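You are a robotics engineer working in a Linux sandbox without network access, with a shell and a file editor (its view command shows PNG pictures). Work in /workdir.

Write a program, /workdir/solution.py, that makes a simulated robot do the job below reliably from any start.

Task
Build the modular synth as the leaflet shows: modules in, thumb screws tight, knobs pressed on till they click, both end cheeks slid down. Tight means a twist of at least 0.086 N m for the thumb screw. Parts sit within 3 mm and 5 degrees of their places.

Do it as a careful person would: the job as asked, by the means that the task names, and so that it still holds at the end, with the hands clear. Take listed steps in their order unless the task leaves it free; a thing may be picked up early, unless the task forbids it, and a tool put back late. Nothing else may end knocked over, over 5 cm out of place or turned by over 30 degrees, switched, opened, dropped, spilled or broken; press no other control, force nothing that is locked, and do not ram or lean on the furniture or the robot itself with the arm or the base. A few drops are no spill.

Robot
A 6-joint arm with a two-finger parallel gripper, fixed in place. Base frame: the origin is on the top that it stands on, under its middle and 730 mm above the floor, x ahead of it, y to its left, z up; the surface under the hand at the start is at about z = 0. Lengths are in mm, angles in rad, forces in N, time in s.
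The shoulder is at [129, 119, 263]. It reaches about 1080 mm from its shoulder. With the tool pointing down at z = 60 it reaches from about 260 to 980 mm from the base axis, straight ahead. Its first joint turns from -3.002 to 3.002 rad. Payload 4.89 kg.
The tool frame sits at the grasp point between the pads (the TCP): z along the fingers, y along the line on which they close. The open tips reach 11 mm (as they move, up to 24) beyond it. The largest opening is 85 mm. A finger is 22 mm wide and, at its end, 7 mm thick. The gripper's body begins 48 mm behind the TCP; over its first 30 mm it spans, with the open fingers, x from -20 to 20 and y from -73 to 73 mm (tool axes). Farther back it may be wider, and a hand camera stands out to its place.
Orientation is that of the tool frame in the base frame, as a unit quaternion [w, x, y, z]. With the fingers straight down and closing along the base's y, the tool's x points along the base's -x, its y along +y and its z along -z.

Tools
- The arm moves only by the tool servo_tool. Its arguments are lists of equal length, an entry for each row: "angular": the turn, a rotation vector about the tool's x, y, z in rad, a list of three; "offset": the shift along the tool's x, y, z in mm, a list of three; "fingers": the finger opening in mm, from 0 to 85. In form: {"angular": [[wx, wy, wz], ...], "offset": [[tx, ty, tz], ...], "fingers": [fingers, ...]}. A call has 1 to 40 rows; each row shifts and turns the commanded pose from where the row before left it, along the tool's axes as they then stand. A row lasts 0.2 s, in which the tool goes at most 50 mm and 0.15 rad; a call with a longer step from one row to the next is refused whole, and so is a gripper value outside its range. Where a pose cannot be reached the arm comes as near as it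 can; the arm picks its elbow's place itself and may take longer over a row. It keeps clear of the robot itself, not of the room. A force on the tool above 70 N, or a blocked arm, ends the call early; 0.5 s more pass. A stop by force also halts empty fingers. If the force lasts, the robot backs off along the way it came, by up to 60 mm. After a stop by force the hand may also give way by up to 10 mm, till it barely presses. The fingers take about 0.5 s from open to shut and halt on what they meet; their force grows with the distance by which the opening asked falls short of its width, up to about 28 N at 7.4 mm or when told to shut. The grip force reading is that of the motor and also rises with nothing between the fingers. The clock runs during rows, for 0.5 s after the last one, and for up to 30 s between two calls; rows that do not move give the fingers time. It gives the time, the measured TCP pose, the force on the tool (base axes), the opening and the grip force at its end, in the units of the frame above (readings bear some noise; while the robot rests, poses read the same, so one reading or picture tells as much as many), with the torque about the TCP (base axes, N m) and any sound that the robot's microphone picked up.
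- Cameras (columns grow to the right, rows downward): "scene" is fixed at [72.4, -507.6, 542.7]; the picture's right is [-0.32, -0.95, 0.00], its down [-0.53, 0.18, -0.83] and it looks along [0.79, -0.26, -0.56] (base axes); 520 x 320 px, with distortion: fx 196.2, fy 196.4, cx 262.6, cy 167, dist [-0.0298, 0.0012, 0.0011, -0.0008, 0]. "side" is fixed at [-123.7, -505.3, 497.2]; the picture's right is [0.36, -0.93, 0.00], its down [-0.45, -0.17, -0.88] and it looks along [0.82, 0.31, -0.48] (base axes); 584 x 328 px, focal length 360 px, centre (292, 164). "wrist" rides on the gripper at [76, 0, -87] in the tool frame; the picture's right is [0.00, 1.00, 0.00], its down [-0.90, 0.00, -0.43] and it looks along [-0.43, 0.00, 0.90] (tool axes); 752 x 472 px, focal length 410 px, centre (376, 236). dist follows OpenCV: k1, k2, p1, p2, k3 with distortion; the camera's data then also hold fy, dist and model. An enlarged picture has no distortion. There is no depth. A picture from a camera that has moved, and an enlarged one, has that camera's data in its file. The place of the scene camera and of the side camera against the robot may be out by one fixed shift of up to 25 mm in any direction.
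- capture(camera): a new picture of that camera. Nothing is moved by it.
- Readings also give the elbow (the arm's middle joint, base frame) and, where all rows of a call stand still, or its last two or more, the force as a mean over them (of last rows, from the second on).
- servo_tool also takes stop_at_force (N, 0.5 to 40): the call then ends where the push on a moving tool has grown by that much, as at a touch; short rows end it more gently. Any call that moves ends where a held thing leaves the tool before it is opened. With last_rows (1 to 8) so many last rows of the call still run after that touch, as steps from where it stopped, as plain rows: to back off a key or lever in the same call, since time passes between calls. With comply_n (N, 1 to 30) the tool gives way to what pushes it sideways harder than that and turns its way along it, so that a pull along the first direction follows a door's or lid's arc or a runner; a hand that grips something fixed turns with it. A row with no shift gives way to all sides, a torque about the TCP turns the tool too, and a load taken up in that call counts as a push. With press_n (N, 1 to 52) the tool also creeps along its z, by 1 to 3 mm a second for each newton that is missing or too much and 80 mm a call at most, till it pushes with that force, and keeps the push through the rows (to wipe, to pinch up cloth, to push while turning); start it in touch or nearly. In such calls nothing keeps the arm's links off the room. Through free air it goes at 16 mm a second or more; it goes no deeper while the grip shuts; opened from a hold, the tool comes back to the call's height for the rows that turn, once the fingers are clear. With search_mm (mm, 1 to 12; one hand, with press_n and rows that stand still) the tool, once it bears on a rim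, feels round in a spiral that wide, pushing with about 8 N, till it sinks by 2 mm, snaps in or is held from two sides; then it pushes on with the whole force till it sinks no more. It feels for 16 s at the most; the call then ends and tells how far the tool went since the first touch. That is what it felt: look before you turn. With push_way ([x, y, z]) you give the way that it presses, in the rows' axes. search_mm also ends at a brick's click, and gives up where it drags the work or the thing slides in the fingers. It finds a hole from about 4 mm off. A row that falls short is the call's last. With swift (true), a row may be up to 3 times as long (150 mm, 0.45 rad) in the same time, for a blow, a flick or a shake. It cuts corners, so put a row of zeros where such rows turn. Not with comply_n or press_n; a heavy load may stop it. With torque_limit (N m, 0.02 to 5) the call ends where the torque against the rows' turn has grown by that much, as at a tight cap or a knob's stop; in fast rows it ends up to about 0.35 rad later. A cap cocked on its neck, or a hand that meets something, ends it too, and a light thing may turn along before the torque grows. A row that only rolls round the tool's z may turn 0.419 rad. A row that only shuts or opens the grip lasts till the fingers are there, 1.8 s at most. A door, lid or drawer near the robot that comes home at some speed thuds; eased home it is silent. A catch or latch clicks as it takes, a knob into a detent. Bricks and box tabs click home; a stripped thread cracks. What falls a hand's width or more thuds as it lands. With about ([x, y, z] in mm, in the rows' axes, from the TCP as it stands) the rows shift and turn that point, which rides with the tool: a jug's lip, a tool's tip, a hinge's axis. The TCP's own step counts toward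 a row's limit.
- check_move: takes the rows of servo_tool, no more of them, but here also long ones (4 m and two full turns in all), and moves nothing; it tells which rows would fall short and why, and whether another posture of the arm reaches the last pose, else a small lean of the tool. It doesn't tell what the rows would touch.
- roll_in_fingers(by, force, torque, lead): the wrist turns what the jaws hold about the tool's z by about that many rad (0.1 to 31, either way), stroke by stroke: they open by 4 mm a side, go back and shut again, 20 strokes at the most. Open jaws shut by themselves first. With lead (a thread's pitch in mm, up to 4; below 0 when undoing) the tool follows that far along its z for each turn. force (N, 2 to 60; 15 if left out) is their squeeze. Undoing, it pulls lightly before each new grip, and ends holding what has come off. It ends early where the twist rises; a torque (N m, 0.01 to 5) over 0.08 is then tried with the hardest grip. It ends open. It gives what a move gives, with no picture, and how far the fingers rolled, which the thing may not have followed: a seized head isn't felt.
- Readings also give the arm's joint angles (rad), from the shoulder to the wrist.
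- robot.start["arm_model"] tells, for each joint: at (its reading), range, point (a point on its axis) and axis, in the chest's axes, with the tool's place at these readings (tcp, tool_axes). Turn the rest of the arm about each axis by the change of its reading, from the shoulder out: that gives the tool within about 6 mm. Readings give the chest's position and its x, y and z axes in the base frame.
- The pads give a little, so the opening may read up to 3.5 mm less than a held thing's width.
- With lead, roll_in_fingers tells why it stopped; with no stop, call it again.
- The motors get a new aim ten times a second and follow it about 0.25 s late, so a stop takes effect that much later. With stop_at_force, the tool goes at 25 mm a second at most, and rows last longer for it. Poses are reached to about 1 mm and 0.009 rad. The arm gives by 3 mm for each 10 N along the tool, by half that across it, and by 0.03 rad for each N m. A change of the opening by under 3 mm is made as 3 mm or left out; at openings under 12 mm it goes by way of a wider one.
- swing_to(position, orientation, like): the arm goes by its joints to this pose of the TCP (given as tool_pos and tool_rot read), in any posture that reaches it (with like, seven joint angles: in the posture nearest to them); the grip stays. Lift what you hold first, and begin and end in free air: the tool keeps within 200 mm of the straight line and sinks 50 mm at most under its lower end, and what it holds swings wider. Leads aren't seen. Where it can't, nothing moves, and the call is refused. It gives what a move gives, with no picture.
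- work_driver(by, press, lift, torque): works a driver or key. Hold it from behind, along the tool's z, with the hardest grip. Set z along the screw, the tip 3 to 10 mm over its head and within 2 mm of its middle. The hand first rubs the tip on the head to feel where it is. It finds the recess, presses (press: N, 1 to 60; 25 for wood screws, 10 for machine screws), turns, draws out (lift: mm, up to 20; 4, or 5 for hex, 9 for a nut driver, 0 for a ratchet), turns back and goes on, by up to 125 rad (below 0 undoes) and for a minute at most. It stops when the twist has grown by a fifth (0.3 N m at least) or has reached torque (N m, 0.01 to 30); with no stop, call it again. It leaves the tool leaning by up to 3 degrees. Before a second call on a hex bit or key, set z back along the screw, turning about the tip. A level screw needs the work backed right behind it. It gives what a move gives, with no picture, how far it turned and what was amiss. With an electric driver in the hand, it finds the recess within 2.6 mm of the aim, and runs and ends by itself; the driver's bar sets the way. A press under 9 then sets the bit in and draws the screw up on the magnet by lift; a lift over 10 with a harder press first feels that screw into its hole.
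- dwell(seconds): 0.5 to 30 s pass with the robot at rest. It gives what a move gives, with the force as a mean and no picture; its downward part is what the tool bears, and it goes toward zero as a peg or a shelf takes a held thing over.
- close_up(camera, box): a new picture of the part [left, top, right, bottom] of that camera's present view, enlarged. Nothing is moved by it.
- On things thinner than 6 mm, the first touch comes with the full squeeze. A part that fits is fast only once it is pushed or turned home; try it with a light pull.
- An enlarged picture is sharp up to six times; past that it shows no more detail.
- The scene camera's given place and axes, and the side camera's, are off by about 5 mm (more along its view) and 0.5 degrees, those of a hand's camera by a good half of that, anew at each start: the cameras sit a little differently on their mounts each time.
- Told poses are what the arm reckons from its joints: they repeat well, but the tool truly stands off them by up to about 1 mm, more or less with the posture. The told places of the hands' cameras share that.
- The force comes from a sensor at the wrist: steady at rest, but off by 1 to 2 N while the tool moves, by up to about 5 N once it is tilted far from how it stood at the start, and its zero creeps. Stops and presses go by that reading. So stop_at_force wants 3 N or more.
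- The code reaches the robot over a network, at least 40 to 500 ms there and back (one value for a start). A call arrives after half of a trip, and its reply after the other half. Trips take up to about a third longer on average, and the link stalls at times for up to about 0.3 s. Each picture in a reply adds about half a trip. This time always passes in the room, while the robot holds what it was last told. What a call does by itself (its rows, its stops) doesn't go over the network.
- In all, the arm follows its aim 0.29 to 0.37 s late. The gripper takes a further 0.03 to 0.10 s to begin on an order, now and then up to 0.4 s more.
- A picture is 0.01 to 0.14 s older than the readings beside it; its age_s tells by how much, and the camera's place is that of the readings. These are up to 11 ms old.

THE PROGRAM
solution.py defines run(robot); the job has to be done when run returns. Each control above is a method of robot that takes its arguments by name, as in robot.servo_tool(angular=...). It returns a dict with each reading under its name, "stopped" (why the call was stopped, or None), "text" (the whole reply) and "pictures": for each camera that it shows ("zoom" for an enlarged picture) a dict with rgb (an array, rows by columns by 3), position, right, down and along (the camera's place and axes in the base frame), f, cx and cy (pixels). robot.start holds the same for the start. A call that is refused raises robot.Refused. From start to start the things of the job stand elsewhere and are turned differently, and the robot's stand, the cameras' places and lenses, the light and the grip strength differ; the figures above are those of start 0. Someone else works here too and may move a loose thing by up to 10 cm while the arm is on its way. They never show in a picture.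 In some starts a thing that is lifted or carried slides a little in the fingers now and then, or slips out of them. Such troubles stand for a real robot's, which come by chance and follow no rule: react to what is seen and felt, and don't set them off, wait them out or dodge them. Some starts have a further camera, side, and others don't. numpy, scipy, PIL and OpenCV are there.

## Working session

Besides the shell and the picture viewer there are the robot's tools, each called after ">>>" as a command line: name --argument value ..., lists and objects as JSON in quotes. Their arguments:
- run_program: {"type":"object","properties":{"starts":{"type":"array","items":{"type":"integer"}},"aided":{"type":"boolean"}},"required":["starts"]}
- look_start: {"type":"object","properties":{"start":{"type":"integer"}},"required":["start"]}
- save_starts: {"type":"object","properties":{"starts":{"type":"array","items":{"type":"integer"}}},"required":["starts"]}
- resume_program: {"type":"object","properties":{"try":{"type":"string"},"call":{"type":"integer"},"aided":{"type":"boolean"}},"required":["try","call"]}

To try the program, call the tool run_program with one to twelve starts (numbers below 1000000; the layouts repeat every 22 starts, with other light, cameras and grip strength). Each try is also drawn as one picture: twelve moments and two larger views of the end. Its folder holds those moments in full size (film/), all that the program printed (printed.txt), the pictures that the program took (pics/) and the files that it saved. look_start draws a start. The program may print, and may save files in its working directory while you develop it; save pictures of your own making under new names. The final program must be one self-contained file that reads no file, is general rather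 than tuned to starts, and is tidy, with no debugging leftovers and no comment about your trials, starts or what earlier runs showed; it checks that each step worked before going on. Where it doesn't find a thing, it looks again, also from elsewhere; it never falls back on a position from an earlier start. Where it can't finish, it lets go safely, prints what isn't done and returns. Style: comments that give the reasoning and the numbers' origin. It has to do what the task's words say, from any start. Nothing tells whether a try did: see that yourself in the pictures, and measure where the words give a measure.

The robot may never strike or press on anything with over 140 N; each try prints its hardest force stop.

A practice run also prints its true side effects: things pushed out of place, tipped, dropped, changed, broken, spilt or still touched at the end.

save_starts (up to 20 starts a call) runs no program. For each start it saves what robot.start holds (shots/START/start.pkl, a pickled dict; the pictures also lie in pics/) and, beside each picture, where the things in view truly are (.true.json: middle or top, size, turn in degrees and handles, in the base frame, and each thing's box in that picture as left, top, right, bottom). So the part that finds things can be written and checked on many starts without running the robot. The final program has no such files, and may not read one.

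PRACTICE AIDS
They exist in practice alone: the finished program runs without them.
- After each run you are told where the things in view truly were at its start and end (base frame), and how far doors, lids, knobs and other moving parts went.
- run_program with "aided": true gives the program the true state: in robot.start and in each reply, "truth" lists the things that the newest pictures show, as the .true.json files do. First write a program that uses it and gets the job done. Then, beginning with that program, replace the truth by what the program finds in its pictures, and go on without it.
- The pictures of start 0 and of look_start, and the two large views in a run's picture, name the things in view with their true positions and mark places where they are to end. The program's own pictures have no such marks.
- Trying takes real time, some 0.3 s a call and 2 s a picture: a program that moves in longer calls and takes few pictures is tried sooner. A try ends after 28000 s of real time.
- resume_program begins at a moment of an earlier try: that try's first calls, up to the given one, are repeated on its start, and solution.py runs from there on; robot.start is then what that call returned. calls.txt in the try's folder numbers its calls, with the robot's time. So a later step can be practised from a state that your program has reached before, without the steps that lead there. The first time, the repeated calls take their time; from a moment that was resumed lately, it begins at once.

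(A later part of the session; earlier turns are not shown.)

```bash
cd /workdir && cat src/30_fit.py
```

```text
# ------------------------------------------------------------------------------------------------
# Measuring: a shape's edges are laid on the edges in pictures
# ------------------------------------------------------------------------------------------------

class Lens:
    """What all pictures share: the camera's error on its mount, and the table's colour as it shows."""

    def __init__(self):
        self.error, self.table = np.eye(4), np.zeros(3)


class Picture:
    def __init__(self, data, lens, tool, opening, carried=None):
        axes = Rotation.from_matrix(np.array([data["right"], data["down"], data["along"]]).T).as_matrix()
        self.told, self.lens, self.tool = pose(axes, data["position"]), lens, tool
        self.focal, self.centre = data["f"], np.array([data["cx"], data["cy"]])
        self.size = np.array(data["rgb"].shape[1::-1])
        # In logarithms, dim light and a colour cast are only offsets. The 10 tames the grain in black.
        self.shades = np.log(cv2.GaussianBlur(data["rgb"].astype(np.float32), (0, 0), 0.7) + 10)
        # What rides with the camera and blocks its view.
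        self.blinds = [Thing("fingers", hand_at(round(opening)).fingers, tool)] + [carried] * (carried is not None)

    @property
    def camera(self):
        return self.told @ self.lens.error

    @property
    def eye(self):
        return self.camera[:3, 3]

    def of_carried(self):
        """The same picture, for measuring what the hand carries rather than what lies behind it."""
        picture = copy.copy(self)
        picture.blinds = self.blinds[:1]
        return picture

    def project(self, points):
        local = apply(inverse(self.camera), points)
        return self.centre + self.focal * local[..., :2] / np.maximum(local[..., 2:], 1e-3)

    def ground(self):
        """For each pixel, the point of the table's plane that it shows."""
        columns, rows = ((np.arange(size) + 0.5 - centre) / self.focal for size, centre in zip(self.size, self.centre))
        rays = np.dstack([*np.meshgrid(columns, rows), np.ones(self.size[::-1])]) @ self.camera[:3, :3].T
        return self.eye - rays * self.eye[2] / np.minimum(rays[..., 2:], -1e-6)

    def sample(self, points, image=None):
        """The image's values where the points show; NaN outside of it."""
        pixels = self.project(points).astype(np.float32) - 0.5    # OpenCV counts from pixel middles
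        image = self.shades if image is None else image
        values = cv2.remap(image, pixels.reshape(len(pixels), -1, 2), None, cv2.INTER_LINEAR,
                           borderMode=cv2.BORDER_CONSTANT, borderValue=(np.nan,) * 4)
        return values.reshape(pixels.shape[:-1] + image.shape[2:])

    def tints(self):
        """Red over green, blue over green, and brightness."""
        mixing = np.array([[1, -1, 0], [0, -1, 1], [1 / 3] * 3], np.float32)
        return cv2.GaussianBlur(self.shades, (0, 0), 0.8) @ mixing.T

    def likeness(self, colour, points=None):
        """From 1 where a pixel, or a point, has the colour to 0 where it is well beyond its spread."""
        tints = self.tints if points is None else self.sample(points, self.tints)
        middle, spread = np.float32(self.lens.table + colour[0]), np.float32(colour[1])
        return 1 / (1 + (((tints - middle) / spread) ** 2).sum(axis=-1) ** 3)

    def silhouette(self, thing, margin):
        """A mask of the pixels that a thing covers, grown by margin pixels."""
        mask = np.zeros(self.size[::-1], np.uint8)
        for index, half in enumerate(thing.shape.halves):
            points = apply(thing.frame, thing.shape.skin(index, min(half.max() / 2, 20)))
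            points = points[(points - self.eye) @ self.camera[:3, 2] > 20]
            if len(points):
                cv2.fillConvexPoly(mask, cv2.convexHull(np.int32(self.project(points))), 1)
        return cv2.dilate(mask, np.ones((2 * margin + 1,) * 2, np.uint8)) > 0

    def shows(self, points, thing, others):
        """Which points on or near a thing are within the picture and not behind anything else."""
        pixels = self.project(points)
        seen = ((pixels > 3) & (pixels < self.size - 3)).all(axis=1)
        for blind in self.blinds:
            seen[seen] = ~blind.hides(self.eye, points[seen], 0.6)
        seen[seen] = in_sight(self.eye, points[seen], thing, others)
        return seen


def in_sight(eye, points, thing, others):
    seen, sight = np.ones(len(points), bool), unit(thing.middle - eye)
    for other in others:
        offset = other.middle - eye
        if offset @ offset - (offset @ sight) ** 2 < (other.shape.radius + thing.shape.radius) ** 2:
            seen[seen] = ~other.hides(eye, points[seen], -0.25)
    return seen


class Trace:
    """What one picture shows across each visible bit of a thing's edges, within reach mm of them."""

    def __init__(self, thing, picture, others, reach):
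        points, along = thing.outline(picture.eye)
        across = np.cross(unit(points - picture.eye), along)
        keep = picture.shows(points, thing, others) & (np.linalg.norm(across, axis=1) > 0.25)
        self.picture, self.points, self.across = picture, points[keep], unit(across[keep])
        pixel = np.linalg.norm(thing.middle - picture.eye) / picture.focal
        # An edge is found to under a pixel; the shapes themselves are true to about 0.15 mm.
        self.noise = max(0.6 * pixel, 0.15)
        step = max(0.7 * pixel, 0.08)
        self.steps = np.arange(-int(reach / step) - 3, int(reach / step) + 4) * step
        self.peaks = self.places = np.zeros((0, len(self.steps)))
        if keep.any():
            lines = self.points[:, None] + self.steps[:, None] * self.across[:, None]
            shades = np.mean([picture.sample(lines + pixel * aside * along[keep, None]) for aside in (-1.5, 0, 1.5)], 0)
            # An edge is judged in logarithms, but placed in plain values: in logarithms, blur would
            # shift it to its dark side.
            slope, plain = (np.nan_to_num(np.linalg.norm(np.gradient(values, axis=1), axis=2)) * pixel / step
                            for values in (shades, np.exp(shades)))
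            before, after = np.roll(plain, 1, axis=1), np.roll(plain, -1, axis=1)
            is_peak = (plain > before) & (plain >= after)
            is_peak[:, [0, 1, -2, -1]] = False
            # Grain and soft shadows stay under 0.02 a pixel; the faintest true edges have about 0.04.
            self.peaks = is_peak * slope ** 4 / (slope ** 4 + 0.035 ** 4) * (1 - 0.3 / (1 + 8 * slope))
            bend = np.where(is_peak, 4 * plain - 2 * (before + after), np.inf)
            self.places = self.steps + step * (after - before) / bend

    def score(self, moves, blur):
        """How much edge lies under the samples for each row of moves, which shifts each one across."""
        nearness = np.exp(-0.5 * ((self.steps[:, None] - self.steps) / max(blur, self.noise)) ** 2)
        spread = (self.peaks[:, None] * nearness).max(axis=2)
        index = np.rint((moves - self.steps[0]) / (self.steps[1] - self.steps[0])).astype(int)
        inside = (index >= 0) & (index < len(self.steps))
        return (spread[np.arange(len(spread)), index * inside] * inside).sum(axis=1)

    def nearest(self, moves, blur):
        """For each sample, shifted across by its move: where the best edge near it is, and its weight."""
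        weights = self.peaks * np.exp(-0.5 * ((self.places - moves[:, None]) / blur) ** 2)
        chosen = np.arange(len(weights)), weights.argmax(axis=1)
        return self.places[chosen], weights[chosen]


def twisted(frame, pivot, twist):
    """A pose shifted by twist[:3] and turned about the pivot by twist[3:], in the base's axes."""
    return shift(pivot + twist[:3]) @ turn(twist[3:]) @ shift(-pivot) @ frame


def twists_along(frame, shifts, turns):
    """Six twists: shifts along a frame's axes and turns about them, of the given sizes."""
    return np.kron(np.eye(2), frame[:3, :3].T) * np.r_[shifts, turns][:, None]


def settle(traces, slopes, start):
    """Least squares on the nearest edges, from start. Each unknown is expected within about 1."""
    unknowns = start
    for blur in (3.0, 2.5, 2.0, 1.5, 1.5):
        matrix, vector = np.eye(len(start)), np.zeros(len(start))
        for trace, slope in zip(traces, slopes):
            places, weights = trace.nearest(slope @ unknowns, blur * trace.noise)
            # Neighbouring samples share their errors, so ten of them count as one.
            weighted = slope.T * weights / trace.noise ** 2 / 10
            matrix, vector = matrix + weighted @ slope, vector + weighted @ places
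        unknowns = np.linalg.solve(matrix, vector)
    return unknowns


def borne_out(thing, pictures, others):
    """For each visible bit of a thing's edges, from 0 to 1: how clearly a picture shows it there."""
    traces = [Trace(thing, picture, others, 1.0) for picture in pictures]
    return np.concatenate([trace.nearest(np.zeros(len(trace.points)), 2 * trace.noise)[1] for trace in traces])


def support(thing, pictures, others):
    """About 0.6 to 0.9 where a thing is, under 0.3 where it is not or where little of it is visible."""
    weights = borne_out(thing, pictures, others)
    return weights.sum() / max(len(weights), 30)


def fit(thing, pictures, others, twists, pivot=None, reach=6.0):
    """The thing moved to where its edges match best.

    It may move along each of the twists by up to its length, which shifts edges by about reach.
    The first three are searched on a grid, coarse and then fine, and then all are settled.
    """
    pivot, twists = thing.middle if pivot is None else pivot, np.array(twists)
    searched = min(3, len(twists))
    grid = np.stack(np.meshgrid(*[np.linspace(-1, 1, 13)] * searched), axis=-1).reshape(-1, searched)
    for scale in (1.0, 0.3, 0.0):
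        traces = [Trace(thing, picture, others, max(1.6 * reach * scale, 1.5)) for picture in pictures]
        traces = [trace for trace in traces if len(trace.points)]
        if not traces:
            break
        slopes = [np.c_[trace.across, np.cross(trace.points - pivot, trace.across)] @ twists.T for trace in traces]
        unknowns = np.zeros(len(twists))
        if scale:
            scores = sum(trace.score(scale * grid @ slope[:, :searched].T, scale * reach / 7)
                         for trace, slope in zip(traces, slopes))
            # Among equal matches, the least move wins.
            unknowns[:searched] = scale * grid[np.argmax(scores * (1 - 0.02 * (grid ** 2).sum(axis=1)))]
        if scale < 1:
            unknowns = settle(traces, slopes, unknowns)
        thing = thing.at(twisted(thing.frame, pivot, unknowns @ twists))
    return thing


def fit_resting(thing, pictures, others, reach=6.0):
    """Fit a thing that can only slide and spin on what it rests on."""
    twists = [[reach, 0, 0, 0, 0, 0], [0, reach, 0, 0, 0, 0]]
    if not thing.shape.flanks or abs(thing.frame[2, 2]) < 0.9:
        twists.append([0, 0, 0, 0, 0, min(reach / thing.shape.radius, 0.35)])
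    return fit(thing, pictures, others, twists, reach=reach)


def fit_held(thing, picture, pads):
    """Fit a thing between the pads, which leave it free only to slide and to swing about their middle.

    One view tells depth poorly. So the thing is taken to sit as it did unless a slide fits clearly
    better, and to slide only up or down, as its weight or a touch would move it.
    """
    closing = picture.tool[:3, 1]
    ahead = unit(np.cross(closing, Z))
    axes = pose(np.c_[ahead, closing, np.cross(ahead, closing)])
    x, y, z, *abouts = twists_along(axes, (1.2, 1.0, 1.0), (0.006, 0.02, 0.006))

    def rated(guess):
        seen = fit(guess, [picture], [], [x, y, z, *abouts], pads, reach=2)
        return support(seen, [picture], []), seen

    # Each step of swing moves the far end by about 3 mm. A slide of over 7 mm would have dropped it.
    step = np.r_[0, 0, 0, 3 / thing.shape.radius * closing]
    swung = [thing.at(twisted(thing.frame, pads, turns * step)) for turns in range(-2, 3)]
    stayed = rated(thing)
    slid = best(rated(fit(guess, [picture], [], [x, 7 * z, step, y / 2], pads)) for guess in swung)
    return slid if slid[0] > stayed[0] + 0.06 else stayed


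def calibrate(lens, skiff, pictures, others):
    """Find the camera's error on its mount from several views of the skiff, which is returned refitted.

    The error is the same in the camera's axes for all views, while the skiff's is the same in the
    base's axes; turning and tilting the hand between the views tells the two apart.
    """
    # Each view alone first: the skiff as it seems to stand there is where its edges are to be sought.
    seeming = [fit(skiff, [picture], others, twists_along(picture.camera, (8, 8, 12), (0.01,) * 3), reach=8)
               for picture in pictures]
    traces = [Trace(view, picture, others, 1.5) for view, picture in zip(seeming, pictures)]
    found = []
    for view, trace in zip(seeming, traces):
        places, weights = trace.nearest(np.zeros(len(trace.points)), 2 * trace.noise)
        into = inverse(trace.picture.camera)
        found.append((apply(inverse(view.frame), trace.points),
                      apply(into, trace.points + places[:, None] * trace.across),
                      trace.across @ into[:3, :3].T, np.sqrt(weights / 10) / trace.noise))
    # The expected sizes: the task gives the camera's, and the table is within a millimetre of z = 0.
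    sizes = np.array([4, 4, 4, 0.005, 0.005, 0.005, 20, 20, 0.5, 0.001, 0.001, 0.1])

    def poses(unknowns):
        values = unknowns * sizes
        return shift(values[:3]) @ turn(values[3:6]), twisted(skiff.frame, skiff.middle, values[6:])

    def misses(unknowns):
        error, frame = poses(unknowns)
        rows = [((apply(inverse(picture.told @ error) @ frame, model) - seen) * across).sum(axis=1) * weight
                for picture, (model, seen, across, weight) in zip(pictures, found)]
        return np.concatenate([*rows, unknowns])

    lens.error, frame = poses(optimize.least_squares(misses, np.zeros(12), loss="soft_l1").x)
    return skiff.at(frame)
```

```bash
cd /workdir && cat src/40_survey.py
```

```text
# ------------------------------------------------------------------------------------------------
# Finding: colours, seen from several sides and laid on level maps, tell where to measure
# ------------------------------------------------------------------------------------------------

# A colour is a middle and a spread of Picture.tints. Taken against the table's, the two hues stay
# within a few hundredths under any light; the brightness varies with shadow and gloss.
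COLOURS = {
    "table": ((0.005, 0, -0.25), (0.06, 0.115, 1.1)),
    "strip": ((0.085, -0.09, 0), (0.05, 0.09, 0.7)),
    "oscillator": ((-0.13, 0.24, 0.4), (0.08, 0.12, 0.75)),
    "filter": ((-0.11, 0.22, -1.0), (0.1, 0.14, 0.55)),
    "envelope": ((-0.07, 0.07, 0.35), (0.05, 0.09, 0.5)),
    "amplifier": ((-0.72, 0.26, -0.5), (0.4, 0.2, 0.8)),
    "cheek": ((0.15, 0, -0.7), (0.1, 0.18, 0.7)),
    "screw": ((0.13, -0.85, -0.3), (0.25, 0.5, 1.3)),
    "red knob": ((0.8, 0.15, -0.4), (0.45, 0.3, 1.0)),
    "yellow knob": ((0.08, -0.85, -0.2), (0.25, 0.5, 1.3)),
    "blue knob": ((-0.52, 0.72, -0.3), (0.3, 0.35, 1.0)),
    "white knob": ((-0.1, 0.18, 0.25), (0.08, 0.13, 0.75)),
}

# The leaflet's order, bay by bay, with the knobs that match each module's rings.
MODULES = ("oscillator", "filter", "envelope", "amplifier")
KNOBS = ("red knob", "yellow knob", "blue knob", "white knob")
GOLDEN = ("screw", "yellow knob")

# A true part has a merit of 0.35 to 0.7. What is over FAINT is worth a closer look.
FAINT, SURE = 0.17, 0.35

# The maps cover what the arm can reach in front of it and to its right, where the work is laid out.
CELL = 2.0
MAP_X, MAP_Y = np.arange(40, 1240, CELL), np.arange(-800, 200, CELL)


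def level(z, coarse=1):
    return np.stack(np.meshgrid(MAP_X[::coarse], MAP_Y[::coarse], [z]), axis=-1)[:, :, 0]


def matches(field, halves, count, is_round=False, yaws=None):
    """The best places for a patch that is high in the field and low round it: (score, x, y, yaw)."""
    size = int((np.hypot(*halves) + 14) / CELL)
    x, y = np.meshgrid(*[np.arange(-size, size + 1) * CELL] * 2)
    scores, turns = np.full(field.shape, -1.0, np.float32), np.zeros(field.shape)
    for yaw in [0.0] if is_round else np.arange(0, 180, 4) * DEG if yaws is None else yaws:
        along, across = x * np.cos(yaw) + y * np.sin(yaw), y * np.cos(yaw) - x * np.sin(yaw)
        beyond = np.hypot(x, y) - halves[0] if is_round else np.maximum(abs(along) - halves[0], abs(across) - halves[1])
        inside, around = beyond < 0, (beyond > 3) & (beyond < 11)
        score = cv2.filter2D(field, -1, inside / inside.sum() - around / around.sum(), borderType=cv2.BORDER_CONSTANT)
        turns[score > scores] = yaw
        scores = np.maximum(scores, score)
    found = []
    for _ in range(count):
        row, column = np.unravel_index(scores.argmax(), scores.shape)
        found.append((scores[row, column], MAP_X[column], MAP_Y[row], turns[row, column]))
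        cv2.circle(scores, (column, row), int(max(0.7 * max(halves), 18) / CELL), -1, -1)
    return found


class Survey:
    """Pictures from high up. Pixels that are explained are struck out, so they cannot mislead."""

    def __init__(self, pictures):
        self.pictures = pictures
        self.open = [~np.any([picture.silhouette(blind, 4) for blind in picture.blinds], axis=0)
                     for picture in pictures]
        self.struck = []
        self.wood = [picture.likeness(COLOURS["table"]) for picture in pictures]

    def strike(self, thing, margin=2):
        self.struck.append(thing)
        for picture, mask in zip(self.pictures, self.open):
            mask &= ~picture.silhouette(thing, margin)

    def votes(self, images, points):
        """For each point, the sum of the images over the open pixels that show it, and their number."""
        both = [np.nan_to_num(picture.sample(points, np.dstack([image * mask, mask]).astype(np.float32)))
                for picture, image, mask in zip(self.pictures, images, self.open)]
        return np.moveaxis(np.sum(both, axis=0), -1, 0)

    def field(self, name, z):
        """A map of the share of views that see a colour (None: any but wood) at height z. Only true heights line up."""
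        images = [picture.likeness(COLOURS[name]) if name else 1 - wood
                  for picture, wood in zip(self.pictures, self.wood)]
        yes, views = self.votes(images, level(z))
        return yes / (views + 0.3)


class Room:
    """What stands round the work: two walls, the leaflet, and whatever else is on the table."""

    def __init__(self, survey):
        yes, views = survey.votes(survey.wood, level(0))
        bare = ndimage.binary_opening(yes > 0.45 * views + 0.1, iterations=3)
        labels = ndimage.label(bare)[0]
        bare = labels == np.bincount(labels[bare]).argmax()
        # The table stands in a corner. The floor beside it is wooden too, but seems to end nearer.
        self.far = np.percentile(np.where(bare, MAP_X, -np.inf).max(axis=1)[bare.any(axis=1)], 75)
        self.side = np.percentile(np.where(bare.T, MAP_Y, np.inf).min(axis=1)[bare.any(axis=0)], 10)
        for picture, mask in zip(survey.pictures, survey.open):
            ground = picture.ground()
            mask &= (ground[..., 0] < self.far - 3) & (ground[..., 1] > self.side + 3)
        self.leaflet = self.find_leaflet(survey)
        self.bare, self.heights = bare, np.zeros(level(0, 2).shape[:2])

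    def find_leaflet(self, survey):
        """The leaflet stands with its foot near the side wall. Its lower edge runs nearly along x."""
        field = survey.field(None, 0) * (MAP_Y < self.side + LEAFLET_FOOT + 40)[:, None]
        _, x, _, _ = matches(field, (LEAFLET_HALF, LEAFLET_FOOT / 2), 1, yaws=[0.0])[0]
        # The table behind it is in shadow and may pass for a part of it, so its edges decide.
        feet = [flat(x + aside, self.side + LEAFLET_FOOT, 0) @ turn(LEAFLET_LEAN * X) for aside in (-70, 0, 70)]
        twists = [[40, 0, 0, 0, 0, 0], [0, 20, 0, 0, 0, 0], [0, 0, 0, 0, 0, 0.07]]
        fits = [fit(Thing("leaflet", LEAFLET, foot), survey.pictures, [], twists, foot[:3, 3], 30) for foot in feet]
        leaflet = max(fits, key=lambda fitted: support(fitted, survey.pictures, []))
        base = Shape([box(span(LEAFLET_HALF), (-LEAFLET_FOOT, 0), (0, 2))])
        survey.strike(leaflet, 4)
        survey.strike(Thing("base", base, leaflet.frame @ turn(-LEAFLET_LEAN * X)), 4)
        return leaflet

    def note_clutter(self, survey):
        """Heights of what is left unexplained. Where any view sees the table through a place, it is empty."""
        yes, views = survey.votes(survey.wood, level(0))
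        standing = ndimage.binary_opening((yes < 0.3) & (views > 0.9), np.ones((2, 2)))[::2, ::2]
        # A known thing's dark shadow is no clutter.
        for thing in (thing for thing in survey.struck if thing.shape is not LEAFLET):
            standing[standing] = thing.gap(level(thing.middle[2], 2)[standing]) > 10
            # The table under it will be bare once it is taken away.
            self.bare[~self.bare] = thing.gap(level(thing.middle[2])[~self.bare]) < 15
        for z in [*range(10, 60, 10), *range(60, 281, 20)]:
            self.heights[standing] = z + 12
            standing &= survey.votes(survey.wood, level(z, 2))[0] < 0.3
        self.heights = ndimage.maximum_filter(self.heights, 5)

    def height(self, points):
        cells = np.rint((points[:, 1::-1] - (MAP_Y[0], MAP_X[0])) / (2 * CELL)).astype(int)
        return self.heights[tuple(np.clip(cells, 0, np.array(self.heights.shape) - 1).T)]


def paint(thing, pictures, others):
    """How well a thing's silhouette agrees with the patch of its colour, from 0 to 1."""
    area = coloured = both = 0.0
    steps = np.linspace(-1, 1, 26) * (thing.shape.radius + 4)
    for picture in pictures:
        sight = unit(thing.middle - picture.eye)
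        across = unit(np.cross(sight, picture.camera[:3, 1]))
        grid = steps[:, None, None] * across + steps[:, None] * np.cross(sight, across)
        points = thing.middle + grid.reshape(-1, 3)
        points = points[picture.shows(points, thing, others)]
        if len(points):
            behind = points + 2 * (points - picture.eye)
            inside = thing.hides(picture.eye, behind, 0)
            # A toppled module shows its bare can rather than its panel.
            plain = thing.shape is MODULE and thing.frame[2, 2] < 0.7
            like = abs(plain - picture.likeness(COLOURS["table" if plain else thing.name], points))
            like *= thing.hides(picture.eye, behind, 6)
            area, coloured, both = area + inside.sum(), coloured + like.sum(), both + like[inside].sum()
    return both ** 2 / max(area * coloured, 100)


def merit(thing, pictures, others):
    return support(thing, pictures, others) * paint(thing, pictures, others)


def turned_round(thing, axis=Z):
    """A thing turned by half a turn about one of its own axes, through its middle."""
    return thing.at(twisted(thing.frame, thing.middle, np.r_[0, 0, 0, np.pi * thing.frame[:3, :3] @ axis]))


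def evidence(thing, pictures, others):
    """How many more of a thing's edge samples are borne out than the 0.3 that chance would bear out."""
    return (borne_out(thing, pictures, others) - 0.3).sum()


def find_skiff(survey, shape):
    """The skiff is the largest patch of anything but wood. Which end is which is left open."""
    found = []
    for _, x, y, yaw in matches(survey.field(None, 40) ** 3, (112, 69), 4):
        skiff = fit_resting(Thing("skiff", shape, flat(x, y, yaw)), survey.pictures, [], reach=18)
        found.append((support(skiff, survey.pictures, []), skiff))
    return best(found)


def hole_depth(skiff, pictures):
    """How much darker than the rail the holes show. The pins on the other rail are about as bright."""
    depths = []
    for picture, x in itertools.product(pictures, BAYS):
        shades = picture.sample(apply(skiff.frame, [(x + aside, HOLE_Y, RAIL_TOP) for aside in (0, -7, 7)]))
        depths.append(shades[1:].mean() - shades[0].mean())
    return np.nanmedian(depths)


def floor_at(x, y, things):
    """The height of what a small part at x, y lies on: a module's panel, the strip or the table."""
    tops = [(thing, thing.frame[2, 3] + {MODULE: PANEL_TOP, STRIP: STRIP_TOP}[thing.shape])
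            for thing in things if thing.shape in (MODULE, STRIP)]
    return max((top for thing, top in tops if thing.gap(np.array([[x, y, top - 1]]))[0] < 1), default=0.0)


def small_poses(name, x, y, others):
    """The ways in which a knob or a screw can rest with its bulk at x, y, in lists of like ones."""
    shape, floor = SCREW if name == "screw" else KNOB, floor_at(x, y, others)
    ways = [[flat(x, y, yaw, floor) @ rest for yaw in np.arange(0, 360, 20 if abs(rest[2, 2]) < 0.9 else 360) * DEG]
            for [rest] in RESTS[shape]]
    holes = [other.frame @ shift((along, 0, STRIP_TOP - 10))
             for other in others if other.shape is STRIP for along in STRIP_HOLES]
    ways += [[hole] for hole in holes if shape is SCREW and np.hypot(hole[0, 3] - x, hole[1, 3] - y) < 20]
    return [[Thing(name, shape, frame) for frame in frames] for frames in ways]


def best_of(guesses, pictures, others, reach, tries=3):
    """Fit the guesses whose colour agrees best, and return the best one with its merit."""
    guesses = sorted(guesses, key=lambda guess: -paint(guess, pictures, others))[:tries]
    fitted = [fit_resting(guess, pictures, others, reach) for guess in guesses]
    return best((merit(thing, pictures, others), thing) for thing in fitted)


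def notch_evidence(cheek, picture, others):
    """How many sight lines through the open end of a cheek's slot show something other than its wood, less the rest.

    The slot's own edges are dark on dark, but its end cuts a plain notch into the outline.
    """
    total, eye, wood = 0.0, picture.eye, Thing("wood", SLOTTED, cheek.frame)
    for x, z in itertools.product((-7, -5.5, -4), (1.2, 2.5, 4)):
        inside, beside = (apply(cheek.frame, [(x, y, z) for y in ys]) for ys in (range(-16, 17, 8), (-36, -28, 28, 36)))
        inside = inside[picture.shows(inside, cheek, others) & ~wood.hides(eye, 2 * inside - eye, 0.8)]
        if len(inside):
            # Wood against wood differs by under 0.1, and against the table by 0.4 or more.
            contrast = np.linalg.norm(picture.sample(inside) - np.median(picture.sample(beside), axis=0), axis=1)
            total += np.nansum(np.clip(contrast / 0.25 - 1, -1, 1))
    return total


def either_end(part, pictures, others):
    """A part whose outline is the same from both ends, fitted the right way round, with its merit.

    Each picture is fitted by itself, for the arm's pose is told wrongly by up to 1 mm, anew in each.
    """
    def ends_of(thing):
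        return [thing] + [turned_round(thing, axis) for axis in {MODULE: [Z], CHEEK: [Z, X, Y], KNOB: [X]}[thing.shape]]

    # Parts seldom land upside down, so it takes a few samples more to believe that.
    leads = np.array([4.0 * (end.stage == 0) for end in ends_of(part)])
    fits = []
    for picture in pictures:
        seen = fit_resting(part, [picture], others, 8)
        fits.append([fit_resting(end, [picture], others, 2) for end in ends_of(seen)])
        leads += [evidence(end, [picture], others) for end in fits[-1]]
    chosen = [ends[leads.argmax()] for ends in fits]
    return best((merit(end, [picture], others), end) for end, picture in zip(chosen, pictures))


def colour_middle(name, point, picture):
    """The middle of the patch of a part's colour that shows nearest to a point, at the point's height."""
    steps = np.stack(np.meshgrid(*[np.arange(-14.0, 15)] * 2, [0.0]), axis=-1).reshape(-1, 3)
    for _ in range(4):
        like = np.nan_to_num(picture.likeness(COLOURS[name], point + steps))
        point = point + like @ steps / (like.sum() + 1)
    return point


def find_large(survey, name, others):
    """The best match for an upright module, cheek or strip, with its merit."""
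    patches = {"cheek": (CHEEK, 35, (8, 69)), "strip": (STRIP, STRIP_TOP, (100, 18))}
    shape, z, halves = patches.get(name, (MODULE, PANEL_TOP, (25, 64)))
    guesses = [Thing(name, shape, flat(x, y, yaw)) for _, x, y, yaw in matches(survey.field(name, z) ** 2, halves, 2)]
    return best_of(guesses, survey.pictures, others, 12)


def find_toppled(survey, name, others):
    """The best match for a module or a cheek that rests in any other way, with its merit."""
    shape, found = CHEEK if name == "cheek" else MODULE, []
    for rest in itertools.chain(*RESTS[shape][1:]):
        size = np.ptp(apply(rest, shape.points), axis=0)
        field = survey.field(name if shape is CHEEK else None, 0.6 * size[2]) ** 2
        guesses = [Thing(name, shape, flat(x, y, yaw) @ rest) for _, x, y, yaw in matches(field, 0.47 * size[:2], 3)]
        found.append(best_of(guesses, survey.pictures, others, 12, tries=1))
    return best(found)


def find_small(name, x, y, pictures, others):
    """The best match for a knob or a screw near x, y. Brass and yellow differ in shape alone."""
    ways = [guesses for name in (GOLDEN if name in GOLDEN else [name]) for guesses in small_poses(name, x, y, others)]
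    return best(best_of(guesses, pictures, others, 4) for guesses in ways)


def spot_small(survey, wanted, floor, others, where=True):
    """Likely screws and knobs of the wanted kinds, with their merits, in the part of a level that is marked."""
    for name, count in collections.Counter(GOLDEN[0] if name in GOLDEN else name for name in wanted).items():
        if name in ("screw", *KNOBS):
            spots = matches(survey.field(name, floor + 9) * where, (8, 8), count + 2, True)
            yield from (find_small(name, x, y, survey.pictures, others) for score, x, y, _ in spots if score > 0.2)


def find_strays(pictures, wanted, skiff, others):
    """Screws and knobs that have fallen onto the panels. Printed rings share their colours, so only sure ones count."""
    survey, on_skiff = Survey(pictures), skiff.gap(level(RAIL_TOP).reshape(-1, 3)).reshape(len(MAP_Y), -1) < 8
    for thing in (thing for thing in others if thing.shape.flanks):
        survey.strike(thing)
    return [part for worth, part in spot_small(survey, wanted, RAIL_TOP, others, on_skiff) if worth > SURE]


def find_parts(survey, wanted, others):
    """The strip, if there is one, and what may be the wanted parts, the likeliest first."""
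    found, missing = [], []
    for name in (name for name in wanted if name in (*MODULES, "cheek")):
        worth, part = find_large(survey, name, others + [part for _, part in found])
        if worth > SURE:
            found.append((worth, part))
            survey.strike(part, 3)
        else:
            missing.append((worth, part))
    worth, strip = find_large(survey, "strip", others + [part for _, part in found])
    strip = strip if worth > FAINT else None
    for upright in missing:
        worth, part = best([upright, find_toppled(survey, upright[1].name, others + [part for _, part in found])])
        if worth > FAINT:
            found.append((worth, part))
            survey.strike(part, 3)
    others = others + [part for _, part in found] + [strip] * (strip is not None)
    found += [(worth, part) for worth, part in spot_small(survey, wanted, 0, others) if worth > FAINT]
    parts = [part for _, part in sorted(found, key=lambda pair: -pair[0])]
    for thing in parts + [strip] * (strip is not None):
        survey.strike(thing, 3)
    return strip, parts
```

```bash
cd /workdir && cat src/50_plan.py
```

```text
# ------------------------------------------------------------------------------------------------
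# Planning: where the hand can go, and how it can hold a part both where it lies and where it belongs
# ------------------------------------------------------------------------------------------------

# Where each shape can be gripped: the middle of the grip, the axis of closing (None for any way
# across a round thing), the width, how far below that middle the pads may end, and a cost.
GRIPS = {
    MODULE: [((0, 0, 38), X, 12, (7,), 0.0), ((0, 0, 41), Y, 22, (9, 6), 0.8)],
    CHEEK: [((0, y, 49), X, 16, (8,), abs(y) / 60) for y in (-8, 8, -24, 24, -42, 42)],
    SCREW: [((0, 0, 21), None, 16, (7, 4), 0.0), ((0, 0, 12), Z, 24, (7,), 1.0)],
    KNOB: [((0, 0, 10), None, 19, (6, 4), 0.0), ((0, 0, 8.5), Z, 17, (7,), 1.0)],
}

# A module on its side is stood up by its handle's upper corner; any deeper, the fingers meet the shafts.
CORNER_GRIPS = [((x, 0, 45.5), Y, 22, (5, 4), 0.0) for x in span(3)]

PITCHES = np.array([0, 6, -6, 12, -12, 24, -24, 35, -35, 45, -45, 54, -54]) * DEG

# The robot's own base plate, and the space beside it that no camera has looked into.
BASE = Shape([box((-200, 165), span(225), (0, 110))])
STAND = Shape([*BASE.solids, box((-400, 70), (-900, 0), (0, 300))])

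# The radius of the forearm and the wrist, and the room round them. From its own parts, the robot
# keeps their middle line farther away.
BALL, BALL_ROOM, OWN_ROOM = 40.0, 12.0, 62.0

# Nothing loose is higher than the skiff with its knobs, 75 mm, wherever someone may have put it.
CLEAR_HEIGHT = 90.0

# A pose high over the middle of the table, from which every other one is easy to get to.
HUB = shift((550, -180, 330)) @ downward(-0.4)

# A place for a part: its pose, how far above that the fingers let go, the turns that do as well, and
# whether it is a seat, where the aim has to be measured and corrected.
Place = collections.namedtuple("Place", "frame let_go leeway is_seat", defaults=[False])
Grasp = collections.namedtuple("Grasp", "tool hover lifted opening width held askew")


class World:
    """All that is known to stand on the table, and the questions that a move has to ask of it."""

    def __init__(self, kinematics):
        self.kinematics = kinematics
        self.room = self.skiff = self.strip = None
        self.loose, self.filled = [], []
        # Tool poses that have failed in the present step, whatever the cause was.
        self.barred = []
        # The share of the usual room that is kept round the arm and between the fingers and a part.
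        self.caution = 1.0
        # A module has a little play in its bay, and takes its shafts and its hole along.
        self.offsets = collections.defaultdict(pose)

    @property
    def modules(self):
        return sum(seat.shape is MODULE for seat in self.filled)

    @property
    def assembly(self):
        return Thing("skiff", skiff_with(self.modules), self.skiff.frame)

    def wanted(self, seats):
        return [seat.name for seat in seats if seat not in self.filled]

    def around_assembly(self):
        return self.loose + [self.seated(seat) for seat in self.filled if seat.shape is not MODULE]

    def seated(self, seat):
        # A screw has to pass both the panel's hole and the rail's.
        offset = between(pose(), self.offsets[seat.host or seat], 0.5 if seat.shape is SCREW else 1)
        return Thing(seat.name, seat.shape, self.skiff.frame @ offset @ seat.frame)

    def place_of(self, seat):
        return Place(self.seated(seat).frame, seat.way[-1][1], spins(24 if seat.shape.flanks else 1), True)

    def things(self, but=None):
        known = [self.room and self.room.leaflet, self.skiff, self.strip, *self.loose]
        return [thing for thing in known if thing and thing is not but] + [
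            self.seated(seat) for seat in self.filled if seat is not but]

    def arm_balls(self, joints):
        """The middles of balls that stand for the upper arm, the forearm and the wrist's two elbows."""
        tool, elbow, end, across = self.kinematics.chain(joints)
        aside = self.kinematics.sideways * across
        knee, wrist = end + aside, tool[:3, 3] - self.kinematics.tool * tool[:3, 2]
        return (np.linspace(self.kinematics.shoulder, elbow, 8) + aside,
                np.array([*np.linspace(elbow, end, 8)[2:], end - 25 * across]),
                np.array([end + 60 * across, knee, knee - 25 * unit(wrist - knee), wrist, wrist - 25 * tool[:3, 2]]))

    def spare(self, tool, opening, things, held=None, ease=0.0):
        """By how much the arm, the hand and what it holds clear everything, up to 15 mm.

        The robot keeps clear of itself anyway, so on the way it may come closer to itself by ease.
        """
        joints = self.kinematics.solve(tool)
        if joints is None or any(distance(tool, bad) < 20 and angle_between(tool, bad) < 0.2 for bad in self.barred):
            return -np.inf
        hand = hand_at(round(opening))
        points, room = apply(tool, hand.points), self.caution * hand.room
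        upper, fore, wrist = self.arm_balls(joints)
        balls = np.vstack([fore, wrist])
        own = min(spatial.distance.cdist(upper, points).min() - OWN_ROOM / 2,
                  spatial.distance.cdist(fore, points).min(), BASE.gap(balls).min())
        least = min(15.0, own - OWN_ROOM + ease, (points[:, 2] - hand.floor).min())
        if held is not None:
            points = np.vstack([points, apply(tool @ held.frame, held.shape.points)])
            # A part that lies against something may slide along it as it is lifted.
            room = np.r_[room, np.full(len(held.shape.points), -0.7)]
        if self.room:
            least = min(least, (points[:, 2] - self.room.height(points) - room).min())
        points, room = np.vstack([points, balls]), np.r_[room, np.full(len(balls), BALL + self.caution * BALL_ROOM)]
        near = points[:, 0] - room < STAND.high[0] + 15
        least = min(least, (STAND.gap(points[near]) - room[near]).min(initial=np.inf))
        if self.room:
            walls = np.minimum(self.room.far - points[:, 0], points[:, 1] - self.room.side) - 3
            least = min(least, (np.minimum(walls, points[:, 2]) - room).min())
        low = points[:, 2] - room
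        for thing in things:
            middle = thing.middle
            near = low < middle[2] + thing.shape.radius + 15
            near[near] = np.linalg.norm(points[near] - middle, axis=1) < thing.shape.radius + room[near] + 15
            if least >= 0 and near.any():
                least = min(least, (thing.gap(points[near]) - room[near]).min())
        return least

    def spare_along(self, poses, opening, things, held=None, ease=0.0):
        least = np.inf
        for tool in poses:
            least = min(least, self.spare(tool, opening, things, held, ease))
            if least < 0:
                break
        return least

    def sweep(self, joints, goal, step):
        """Poses at most step mm apart that take the joints evenly to a goal."""
        target = self.kinematics.solve(goal)
        for count in itertools.count(max(1, int(distance(self.kinematics.chain(joints)[0], goal) / step))):
            poses = [self.kinematics.chain(angles)[0] for angles in np.linspace(joints, target, count + 1)]
            if all(distance(*pair) < step and angle_between(*pair) < 0.14 for pair in zip(poses, poses[1:])):
                return poses[1:-1] + [goal]

    def raised(self, tool, opening, held, height):
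        """The pose straight above, with all of the hand over a height; drawn in where reach demands."""
        lowest = apply(tool, hand_at(round(opening)).points)[:, 2].min()
        if held is not None:
            lowest = min(lowest, apply(tool @ held.frame, held.shape.points)[:, 2].min())
        for inward in (0, 15, 40, 80, 140):
            above = shift(max(height - lowest, 0) * Z - inward * unit(tool[:3, 3] * (1, 1, 0))) @ tool
            if self.kinematics.solve(above) is not None:
                return above
        return None

    def route(self, tool, joints, goal, opening, held):
        """Poses that lead up, across and down to a goal without touching anything."""
        things = self.things()
        if self.kinematics.solve(goal) is None:
            raise Blocked("a pose is out of reach")
        # Where the hand starts among things, it is enough that rising makes matters no worse.
        at_start = min(self.spare(tool, opening, things, held, 5) - 1, 0)
        for height in (CLEAR_HEIGHT, 170, 280):
            first, last = (self.raised(end, opening, held, height) for end in (tool, goal))
            if first is None or last is None:
                continue
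            up, down = straight(tool, first, 30), straight(last, goal, 22)
            if (min((self.spare(row, opening, things, held, 5) for row in up), default=0) < at_start
                    or self.spare_along(down[:-1], opening, things, held, 5) < 0):
                continue
            # The way across keeps 4 mm to spare, unless one of its ends has less.
            needed = np.clip(min(self.spare(end, opening, things, held, 9) for end in (first, last)) - 1, 0, 4)
            # A slanting hand that spins would sweep its camera through the forearm; an upright one does not.
            # Near a wall, the hand has room to turn only once it is drawn in.
            for stops in ([last], [righted(last), last], [righted(first), righted(last), last], [HUB, last],
                          [drawn_in(first), drawn_in(last), last], [drawn_in(first), HUB, drawn_in(last), last]):
                starts = [self.kinematics.solve(stop) for stop in [first, *stops]]
                starts[0] = starts[0] if up else joints
                if any(start is None for start in starts):
                    continue
                across = [row for start, stop in zip(starts, stops) for row in self.sweep(start, stop, 45)]
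                halves = [between(*pair, 0.5) for pair in zip(across, across[1:])]
                if self.spare_along(across[1:-1] + halves, opening, things, held, 9) >= needed:
                    return up + across + down
        raise Blocked("there is no free way for the arm")

    def views(self, thing, away):
        """Free poses from which the camera sees a thing, clear above the fingertips, with their worth."""
        things, outward = self.things(), np.arctan2(thing.middle[1], thing.middle[0])
        others = [other for other in things if distance(other.frame, thing.frame) > 0.1]
        for aside, pitch in itertools.product(np.arange(-2.5, 2.6, 0.5), (0.05, -0.3, -0.6)):
            tool = aimed_at(thing.middle, outward + aside, pitch, away)
            if self.spare(tool, 85, things) >= 10:
                eye = apply(tool, CAMERA_AT)
                seen = in_sight(eye, thing.outline(eye)[0], thing, others).mean()
                yield tool, unit(thing.middle - eye), seen - 0.03 * abs(aside) + 0.05 * pitch

    def ways_to(self, place, held, width, things, enough=np.inf):
        """Tool poses that set a held thing in a place, with their spare room, the best first."""
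        found = []
        for tool, fall in poses_for(place, held, width):
            above = [shift(rise * Z) @ tool for rise in (0, 12, 35, 80)]
            spare = min(self.spare(tool, width, things), self.spare_along(above, width + LET_GO, things))
            # An elbow that is bent by 0.5 rad keeps 25 mm of reach in hand.
            if spare >= 0 and self.kinematics.solve(tool)[2] > 0.5 * place.is_seat:
                # A wrist near the middle of its range leaves room to correct the aim.
                found.append((min(spare, 4) - 0.4 * abs(self.kinematics.solve(tool)[5]) - fall, tool))
                if len(found) >= enough:
                    break
        return [tool for _, tool in sorted(found, key=lambda pair: -pair[0])]

    def grasps(self, part, askew, place=None):
        """The grasps that reach a part and lift it without touching anything else, the best first.

        With a place, only those that can turn the part as it has to lie there.
        """
        others, waiting = self.things(but=part), []
        everything, extras = others + [part], (16, 10, 6, 6 * self.caution)
        for cost, tool, width, held in sorted(grips_on(part, askew), key=lambda grip: grip[0]):
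            while waiting and waiting[0][0] <= cost:
                yield heapq.heappop(waiting)[2]
            if place and next(poses_for(place, held, width), None) is None:
                continue
            if self.spare(tool, width + extras[-1], others) < 0 or self.spare(tool, width, others) < 0:
                continue
            extra = next((extra for extra in extras if self.spare(tool, width + extra, everything) >= 0), None)
            if extra is None:
                continue
            back = -tool[:3, 2]
            ways = [[shift(far * way) @ tool for far in APPROACH] for way in (unit(back + Z), back, Z)]
            spare, hover = best((min(self.spare_along(way, width + extra, everything), 4), way[-1]) for way in ways)
            lifts = [[shift(UNSEAT * Z + far * way) @ tool for far in LIFT] for way in (Z, unit(back + Z), back)]
            lifted = next((lift[-1] for lift in lifts if self.spare_along(lift, width, others, held) >= 0), None)
            if spare >= 0 and lifted is not None:
                # Neighbours may stand up to 3 mm off where they were seen, so a tight way in is a risk.
                cost += 0.25 * (4 - spare) + 0.02 * (16 - extra) + 0.1 * abs(self.kinematics.solve(tool)[5])
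                heapq.heappush(waiting, (cost, id(tool), Grasp(tool, hover, lifted, width + extra, width, held, askew)))
        yield from (grasp for _, _, grasp in sorted(waiting))

    def serves(self, grasp, place, things):
        """Whether the arm can get to a grasp, and with it can set the part in a place."""
        with contextlib.suppress(Blocked):
            return (self.ways_to(place, grasp.held, grasp.width, things, enough=1)
                    and self.route(HUB, self.kinematics.solve(HUB), grasp.hover, grasp.opening, None))
        return False

    def direct_grasp(self, part, place):
        things = self.things(but=part)
        grasps = itertools.islice(self.grasps(part, False, place), 40 if part.stage == 0 else 0)
        return next((grasp for grasp in grasps if self.serves(grasp, place, things)), None)

    def any_grasps(self, part, place=None):
        return itertools.chain(self.grasps(part, False, place), self.grasps(part, True, place))

    @contextlib.contextmanager
    def without(self, *parts):
        loose, self.loose = self.loose, [thing for thing in self.loose if thing not in parts]
        yield
        self.loose = loose

    def blockers(self, part, place):
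        """The loose parts nearby without which a part could be brought nearer to its place."""
        def in_the_way(*others):
            with self.without(*others):
                return self.relay(part, place) is not None

        # The hand and its camera take up about 170 mm round a part.
        gaps = {other: other.gap(part.points).min()
                for other in self.loose if other is not part and other.name != "clutter"}
        near = sorted((other for other in gaps if gaps[other] < 170), key=gaps.get)
        if not near or not in_the_way(*near):
            return []
        return [other for other in near if in_the_way(other)] or near

    def free_spots(self, but):
        """Bare places on the table with the most room round them, where the arm works easily."""
        points = level(5, 10).reshape(-1, 3)
        # Wood farther than this from the side wall may be the floor: the table is 800 mm deep.
        bare = self.room.bare & (MAP_Y < self.room.side + 780)[:, None]
        room = np.minimum(CELL * ndimage.distance_transform_edt(bare)[::10, ::10].ravel(), 130)
        for thing in self.things(but):
            room = np.minimum(room, thing.gap(points))
        # What slips from the fingers may roll on for 200 mm, so spots near the table's open edge count less.
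        edgeward = points[:, 1] - self.room.side - 480
        awkward = np.abs(np.hypot(points[:, 0], points[:, 1]) - 620)
        worth = room - 0.15 * awkward + np.minimum(0.1 * edgeward, -0.3 * edgeward)
        spots = []
        for index in np.argsort(-worth)[:300]:
            if all(np.linalg.norm(points[index, :2] - spot[:2]) > 70 for spot in spots):
                spots.append(np.r_[points[index, :2], room[index]])
        return spots[:4]

    def stopovers(self, shape, rest, spots):
        """Places on the table, at the spots that have room enough, for a shape that rests in one way."""
        turns = [0] if shape.flanks and abs(rest[2, 2]) > 0.9 else [0, 1, -1, 2, -2, 3, -3, 4]
        leeway = spins(12 if shape.flanks else 1)
        # A module that is let go within 30 degrees of lying on its side comes to lie so.
        if shape is MODULE and abs(rest[2, 2]) < 0.5:
            leeway += [twisted(pose(), shape.bulk, np.r_[0, 0, 0, angle * Y]) for angle in span(17 * DEG)]
        return [Place(flat(x, y, np.arctan2(y, x) + (4 + eighths) * np.pi / 4) @ rest, 1.0, leeway)
                for x, y, room in spots for eighths in turns if room > shape.radius + 5]

    def leads_on(self, part, place, stopover):
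        """Whether a part at a stopover could be taken to its place, or else be turned to an earlier stage."""
        with self.without(part):
            part = part.at(stopover.frame)
            if part.stage == 0:
                # It will come to rest a little off, one way or the other.
                misses = np.outer((-1, 1), (3, 3, 0, 0, 0, 5 * DEG))
                return all(self.direct_grasp(part.at(twisted(part.frame, part.bulk, miss)), place) for miss in misses)
            return any(self.moves(part, part.stage - 1, [(*part.bulk[:2], np.inf)], 3))

    def moves(self, part, stage, spots, tries):
        """Pairs of a grasp and a stopover at which it can leave a part resting at a stage."""
        things = self.things(but=part)
        for rest in RESTS[part.shape][stage]:
            stopovers = self.stopovers(part.shape, rest, spots)
            grasps = list(itertools.islice(self.any_grasps(part, stopovers[0]), tries)) if stopovers else []
            for stopover in stopovers:
                able = (grasp for grasp in grasps if self.serves(grasp, stopover, things))
                yield from ((grasp, stopover) for grasp in itertools.islice(able, 1))

    def relay(self, part, place):
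        """A grasp and a stopover that bring a part as much nearer to its place as one move can, or None."""
        spots = self.free_spots(part)
        for stage in range(len(RESTS[part.shape]))[:part.stage + 1]:
            for grasp, stopover in self.moves(part, stage, spots, 12):
                if distance(stopover.frame, part.frame) > 12 and self.leads_on(part, place, stopover):
                    return grasp, stopover
        return None

    def last_resorts(self, part):
        """Places on the table for a part that is to be set down just as it hangs in the hand."""
        hanging = shift(-np.r_[part.middle[:2], part.points[:, 2].min()]) @ part.frame
        for (x, y, _), yaw in itertools.product(self.free_spots(None), np.array([0, 1, -1, 2]) * np.pi / 2):
            yield Place(flat(x, y, yaw) @ hanging, 1.0, spins(1))


CAMERA_AT = np.array([76.3, 0.0, -87.0])
# The line of sight through row 170 of the wrist picture, in tool axes; the fingertips stay below row 290.
CLEAR_SIGHT = np.array([-np.sin(0.285), 0.0, np.cos(0.285)])
# The distances from a grasp at which the way in and the way out are checked. The last ones are their ends.
APPROACH, LIFT = (4, 9, 14, 20, 27, 35, 44, 55, 70, 85), (0, 15, 35, 70)
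# A screw stands 10 mm deep in the strip, so every lift begins straight up.
UNSEAT = 13.0
# The fingers let go by opening this much more than the part's width.
LET_GO = 8.0


def aimed_at(point, yaw, pitch, away):
    """The tool pose from which the camera sees a point from so far away, clear of the fingers."""
    return shift(point) @ downward(yaw, pitch) @ shift(-CAMERA_AT - away * CLEAR_SIGHT)


def righted(tool):
    """The pose with the same TCP and the fingers swung straight down."""
    axis = np.cross(tool[:3, 2], -Z)
    return twisted(tool, tool[:3, 3], np.r_[0, 0, 0, unit(axis) * np.arccos(np.clip(-tool[2, 2], -1, 1))])


def drawn_in(tool):
    """The pose a quarter of the way to the hub, without a turn."""
    return shift((HUB - tool)[:3, 3] / 4) @ tool


def between(first, second, share):
    moved = first @ turn(share * turn_between(first, second))
    moved[:3, 3] += share * (second[:3, 3] - first[:3, 3])
    return moved


def straight(first, second, step):
    """Poses along a straight line, without the first one; none if the two are the same."""
    rows = max(distance(first, second) / step, angle_between(first, second) / 0.12)
    count = int(np.ceil(rows - 1e-6))
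    return [between(first, second, (index + 1) / count) for index in range(count)]


def poses_for(place, held, width):
    """The tool poses from which a held thing can be let go into a place, and how far it then falls."""
    hands = [hand_at(round(opening)) for opening in (width, width + LET_GO)]
    for leeway in place.leeway:
        tool = place.frame @ leeway @ inverse(held.frame)
        # Seen at less than 12 degrees, a hole in a panel shrinks to a line. Seen from on top, a screw's
        # head hides its tip.
        sight = unit(apply(tool, CAMERA_AT) - place.frame[:3, 3])
        if place.is_seat and (sight[2] < np.sin(12 * DEG) or held.shape is SCREW and tool[2, 0] > 0.25):
            continue
        # The hand slants by 57 degrees at most. A part that it has turned over may have to fall the last
        # bit, for the fingers then end lower than the part does.
        if tool[2, 2] < -0.55:
            lowest = min(apply(tool, held.points)[:, 2].min(),
                         *((apply(tool, hand.points)[:, 2] - hand.floor).min() for hand in hands))
            if lowest > -11:
                yield shift(max(place.let_go, 0.3 - lowest) * Z) @ tool, max(-lowest, 0)


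def spins(count):
    return [turn(2 * np.pi * index / count * Z) for index in range(count)]


def grip_across(part):
    """A grip like those of GRIPS across the middle of a long part, however it lies."""
    points, across = part.points[abs(part.shape.points[:, 1]) < PAD_HALF + 1], unit(np.cross(part.frame[:3, 1], Z))
    aside = points @ across
    # The pads have to reach down to the widest place on either side.
    height = min(points[side * aside > (side * aside).max() - 4, 2].mean() for side in (-1, 1))
    middle = part.middle + ((aside.min() + aside.max()) / 2 - part.middle @ across) * across
    middle[2] = height
    return apply(inverse(part.frame), middle), across @ part.frame[:3, :3], np.ptp(aside), (7, 3), 1.0


def grips_on(part, askew):
    """Every way to close the fingers on a resting part: (cost, tool pose, width, the part in the tool).

    Where room or reach runs out, a grip may be askew or off the pads' middle. The part then swings
    round to the pads, or at least is held well enough to be set down in a better place.
    """
    axes, is_round, floor = part.frame[:3, :3], bool(part.shape.flanks), part.points[:, 2].min()
    upright = abs(axes[2, 2]) > 0.9
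    swivels = (0,) if is_round and upright else (0, 12, -12, 24, -24, 36, -36) if is_round else (0, 10, -10, 20, -20)
    rolls = (0, 7, -7, 14, -14) + (21, -21) * is_round
    # Swivel and roll in degrees, and a shift along the pads in mm.
    slants = [(0, 0, 0)]
    if askew:
        slants = [*itertools.product(swivels, rolls, [0]),
                  *itertools.product(swivels, [0], (4.5, -4.5, 8, -8) * is_round)][1:]
    grips = GRIPS[part.shape]
    if not is_round and part.stage > 0 and abs(axes[2, 1]) < 0.7:
        grips = grips + [grip_across(part)] + CORNER_GRIPS * (part.shape is MODULE)
    for middle, axis, width, depths, cost in grips:
        middle, across = apply(part.frame, middle), unit(np.cross(axes[:, 2], Z)) if axis is None else axes @ axis
        if abs(across[2]) > 0.5:
            continue
        yaws = np.arctan2(across[1], across[0]) + np.array([-0.5, 0.5]) * np.pi
        yaws = np.arange(24) * np.pi / 12 if axis is None and upright else yaws
        depths = np.minimum(depths[:1] if askew else depths, middle[2] - floor - 1)
        for yaw, pitch, depth in itertools.product(yaws, PITCHES, dict.fromkeys(depths)):
            # The pad's lowest corner ends depth under the grip's middle, and at the middle's height
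            # the pad reaches equally far ahead of it and behind it.
            slope, ahead = abs(pitch) + 1e-6, heading(yaw) * (1 if pitch <= 0 else -1)
            behind = depth * np.tan(slope)
            half = (min(depth / np.tan(slope), 2 * PAD_HALF / np.cos(slope) - behind) + behind) / 2
            tips = middle + (PAD_HALF * np.cos(slope) + behind - half) * ahead + (PAD_HALF * np.sin(slope) - depth) * Z
            square = shift(tips) @ downward(yaw, pitch) @ shift(-tip_depth(width) * Z)
            # The hand rolls with a part that leans sideways.
            lean = np.cross(square[:3, 1], across) * (square[:3, 1] @ across) * (axis is not None)
            square = twisted(square, middle, np.r_[0, 0, 0, lean])
            # A lying screw is best taken at a slant, with the camera on top: a quarter turn then stands
            # it up with the hand slanting the other way, and the camera sees it from the side.
            liked = 0.9 * (part.shape is SCREW and not upright)
            price = cost + 0.1 * (depths[0] - depth) + 0.2 * max(-pitch, 0) + abs(pitch - liked)
            # The camera sees both ends of a cheek only if its middle is a little to the camera's side.
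            price += 0.3 * (part.shape is CHEEK and apply(inverse(square), part.middle)[0] < 0)
            for swivel, roll, aside in (slant for slant in slants if abs(slant[2]) < half - 2.5 or not slant[2]):
                shifted = shift(aside * ahead) @ square
                # The lower finger has to stay off the table.
                rise = (width / 2 + 11) * np.sin(abs(roll) * DEG)
                rise = max(rise - (middle[2] - floor - depth - 1), 0) if is_round else rise / 2
                tool = twisted(shifted, middle, np.r_[rise * Z, roll * DEG * heading(yaw)])
                tool = twisted(tool, middle, np.r_[0, 0, 0, swivel * DEG * Z])
                skew = abs(swivel) + 3 * abs(roll) + 3 * abs(aside)
                yield price + skew / 15, tool, width, part.at(inverse(shifted) @ part.frame)
```

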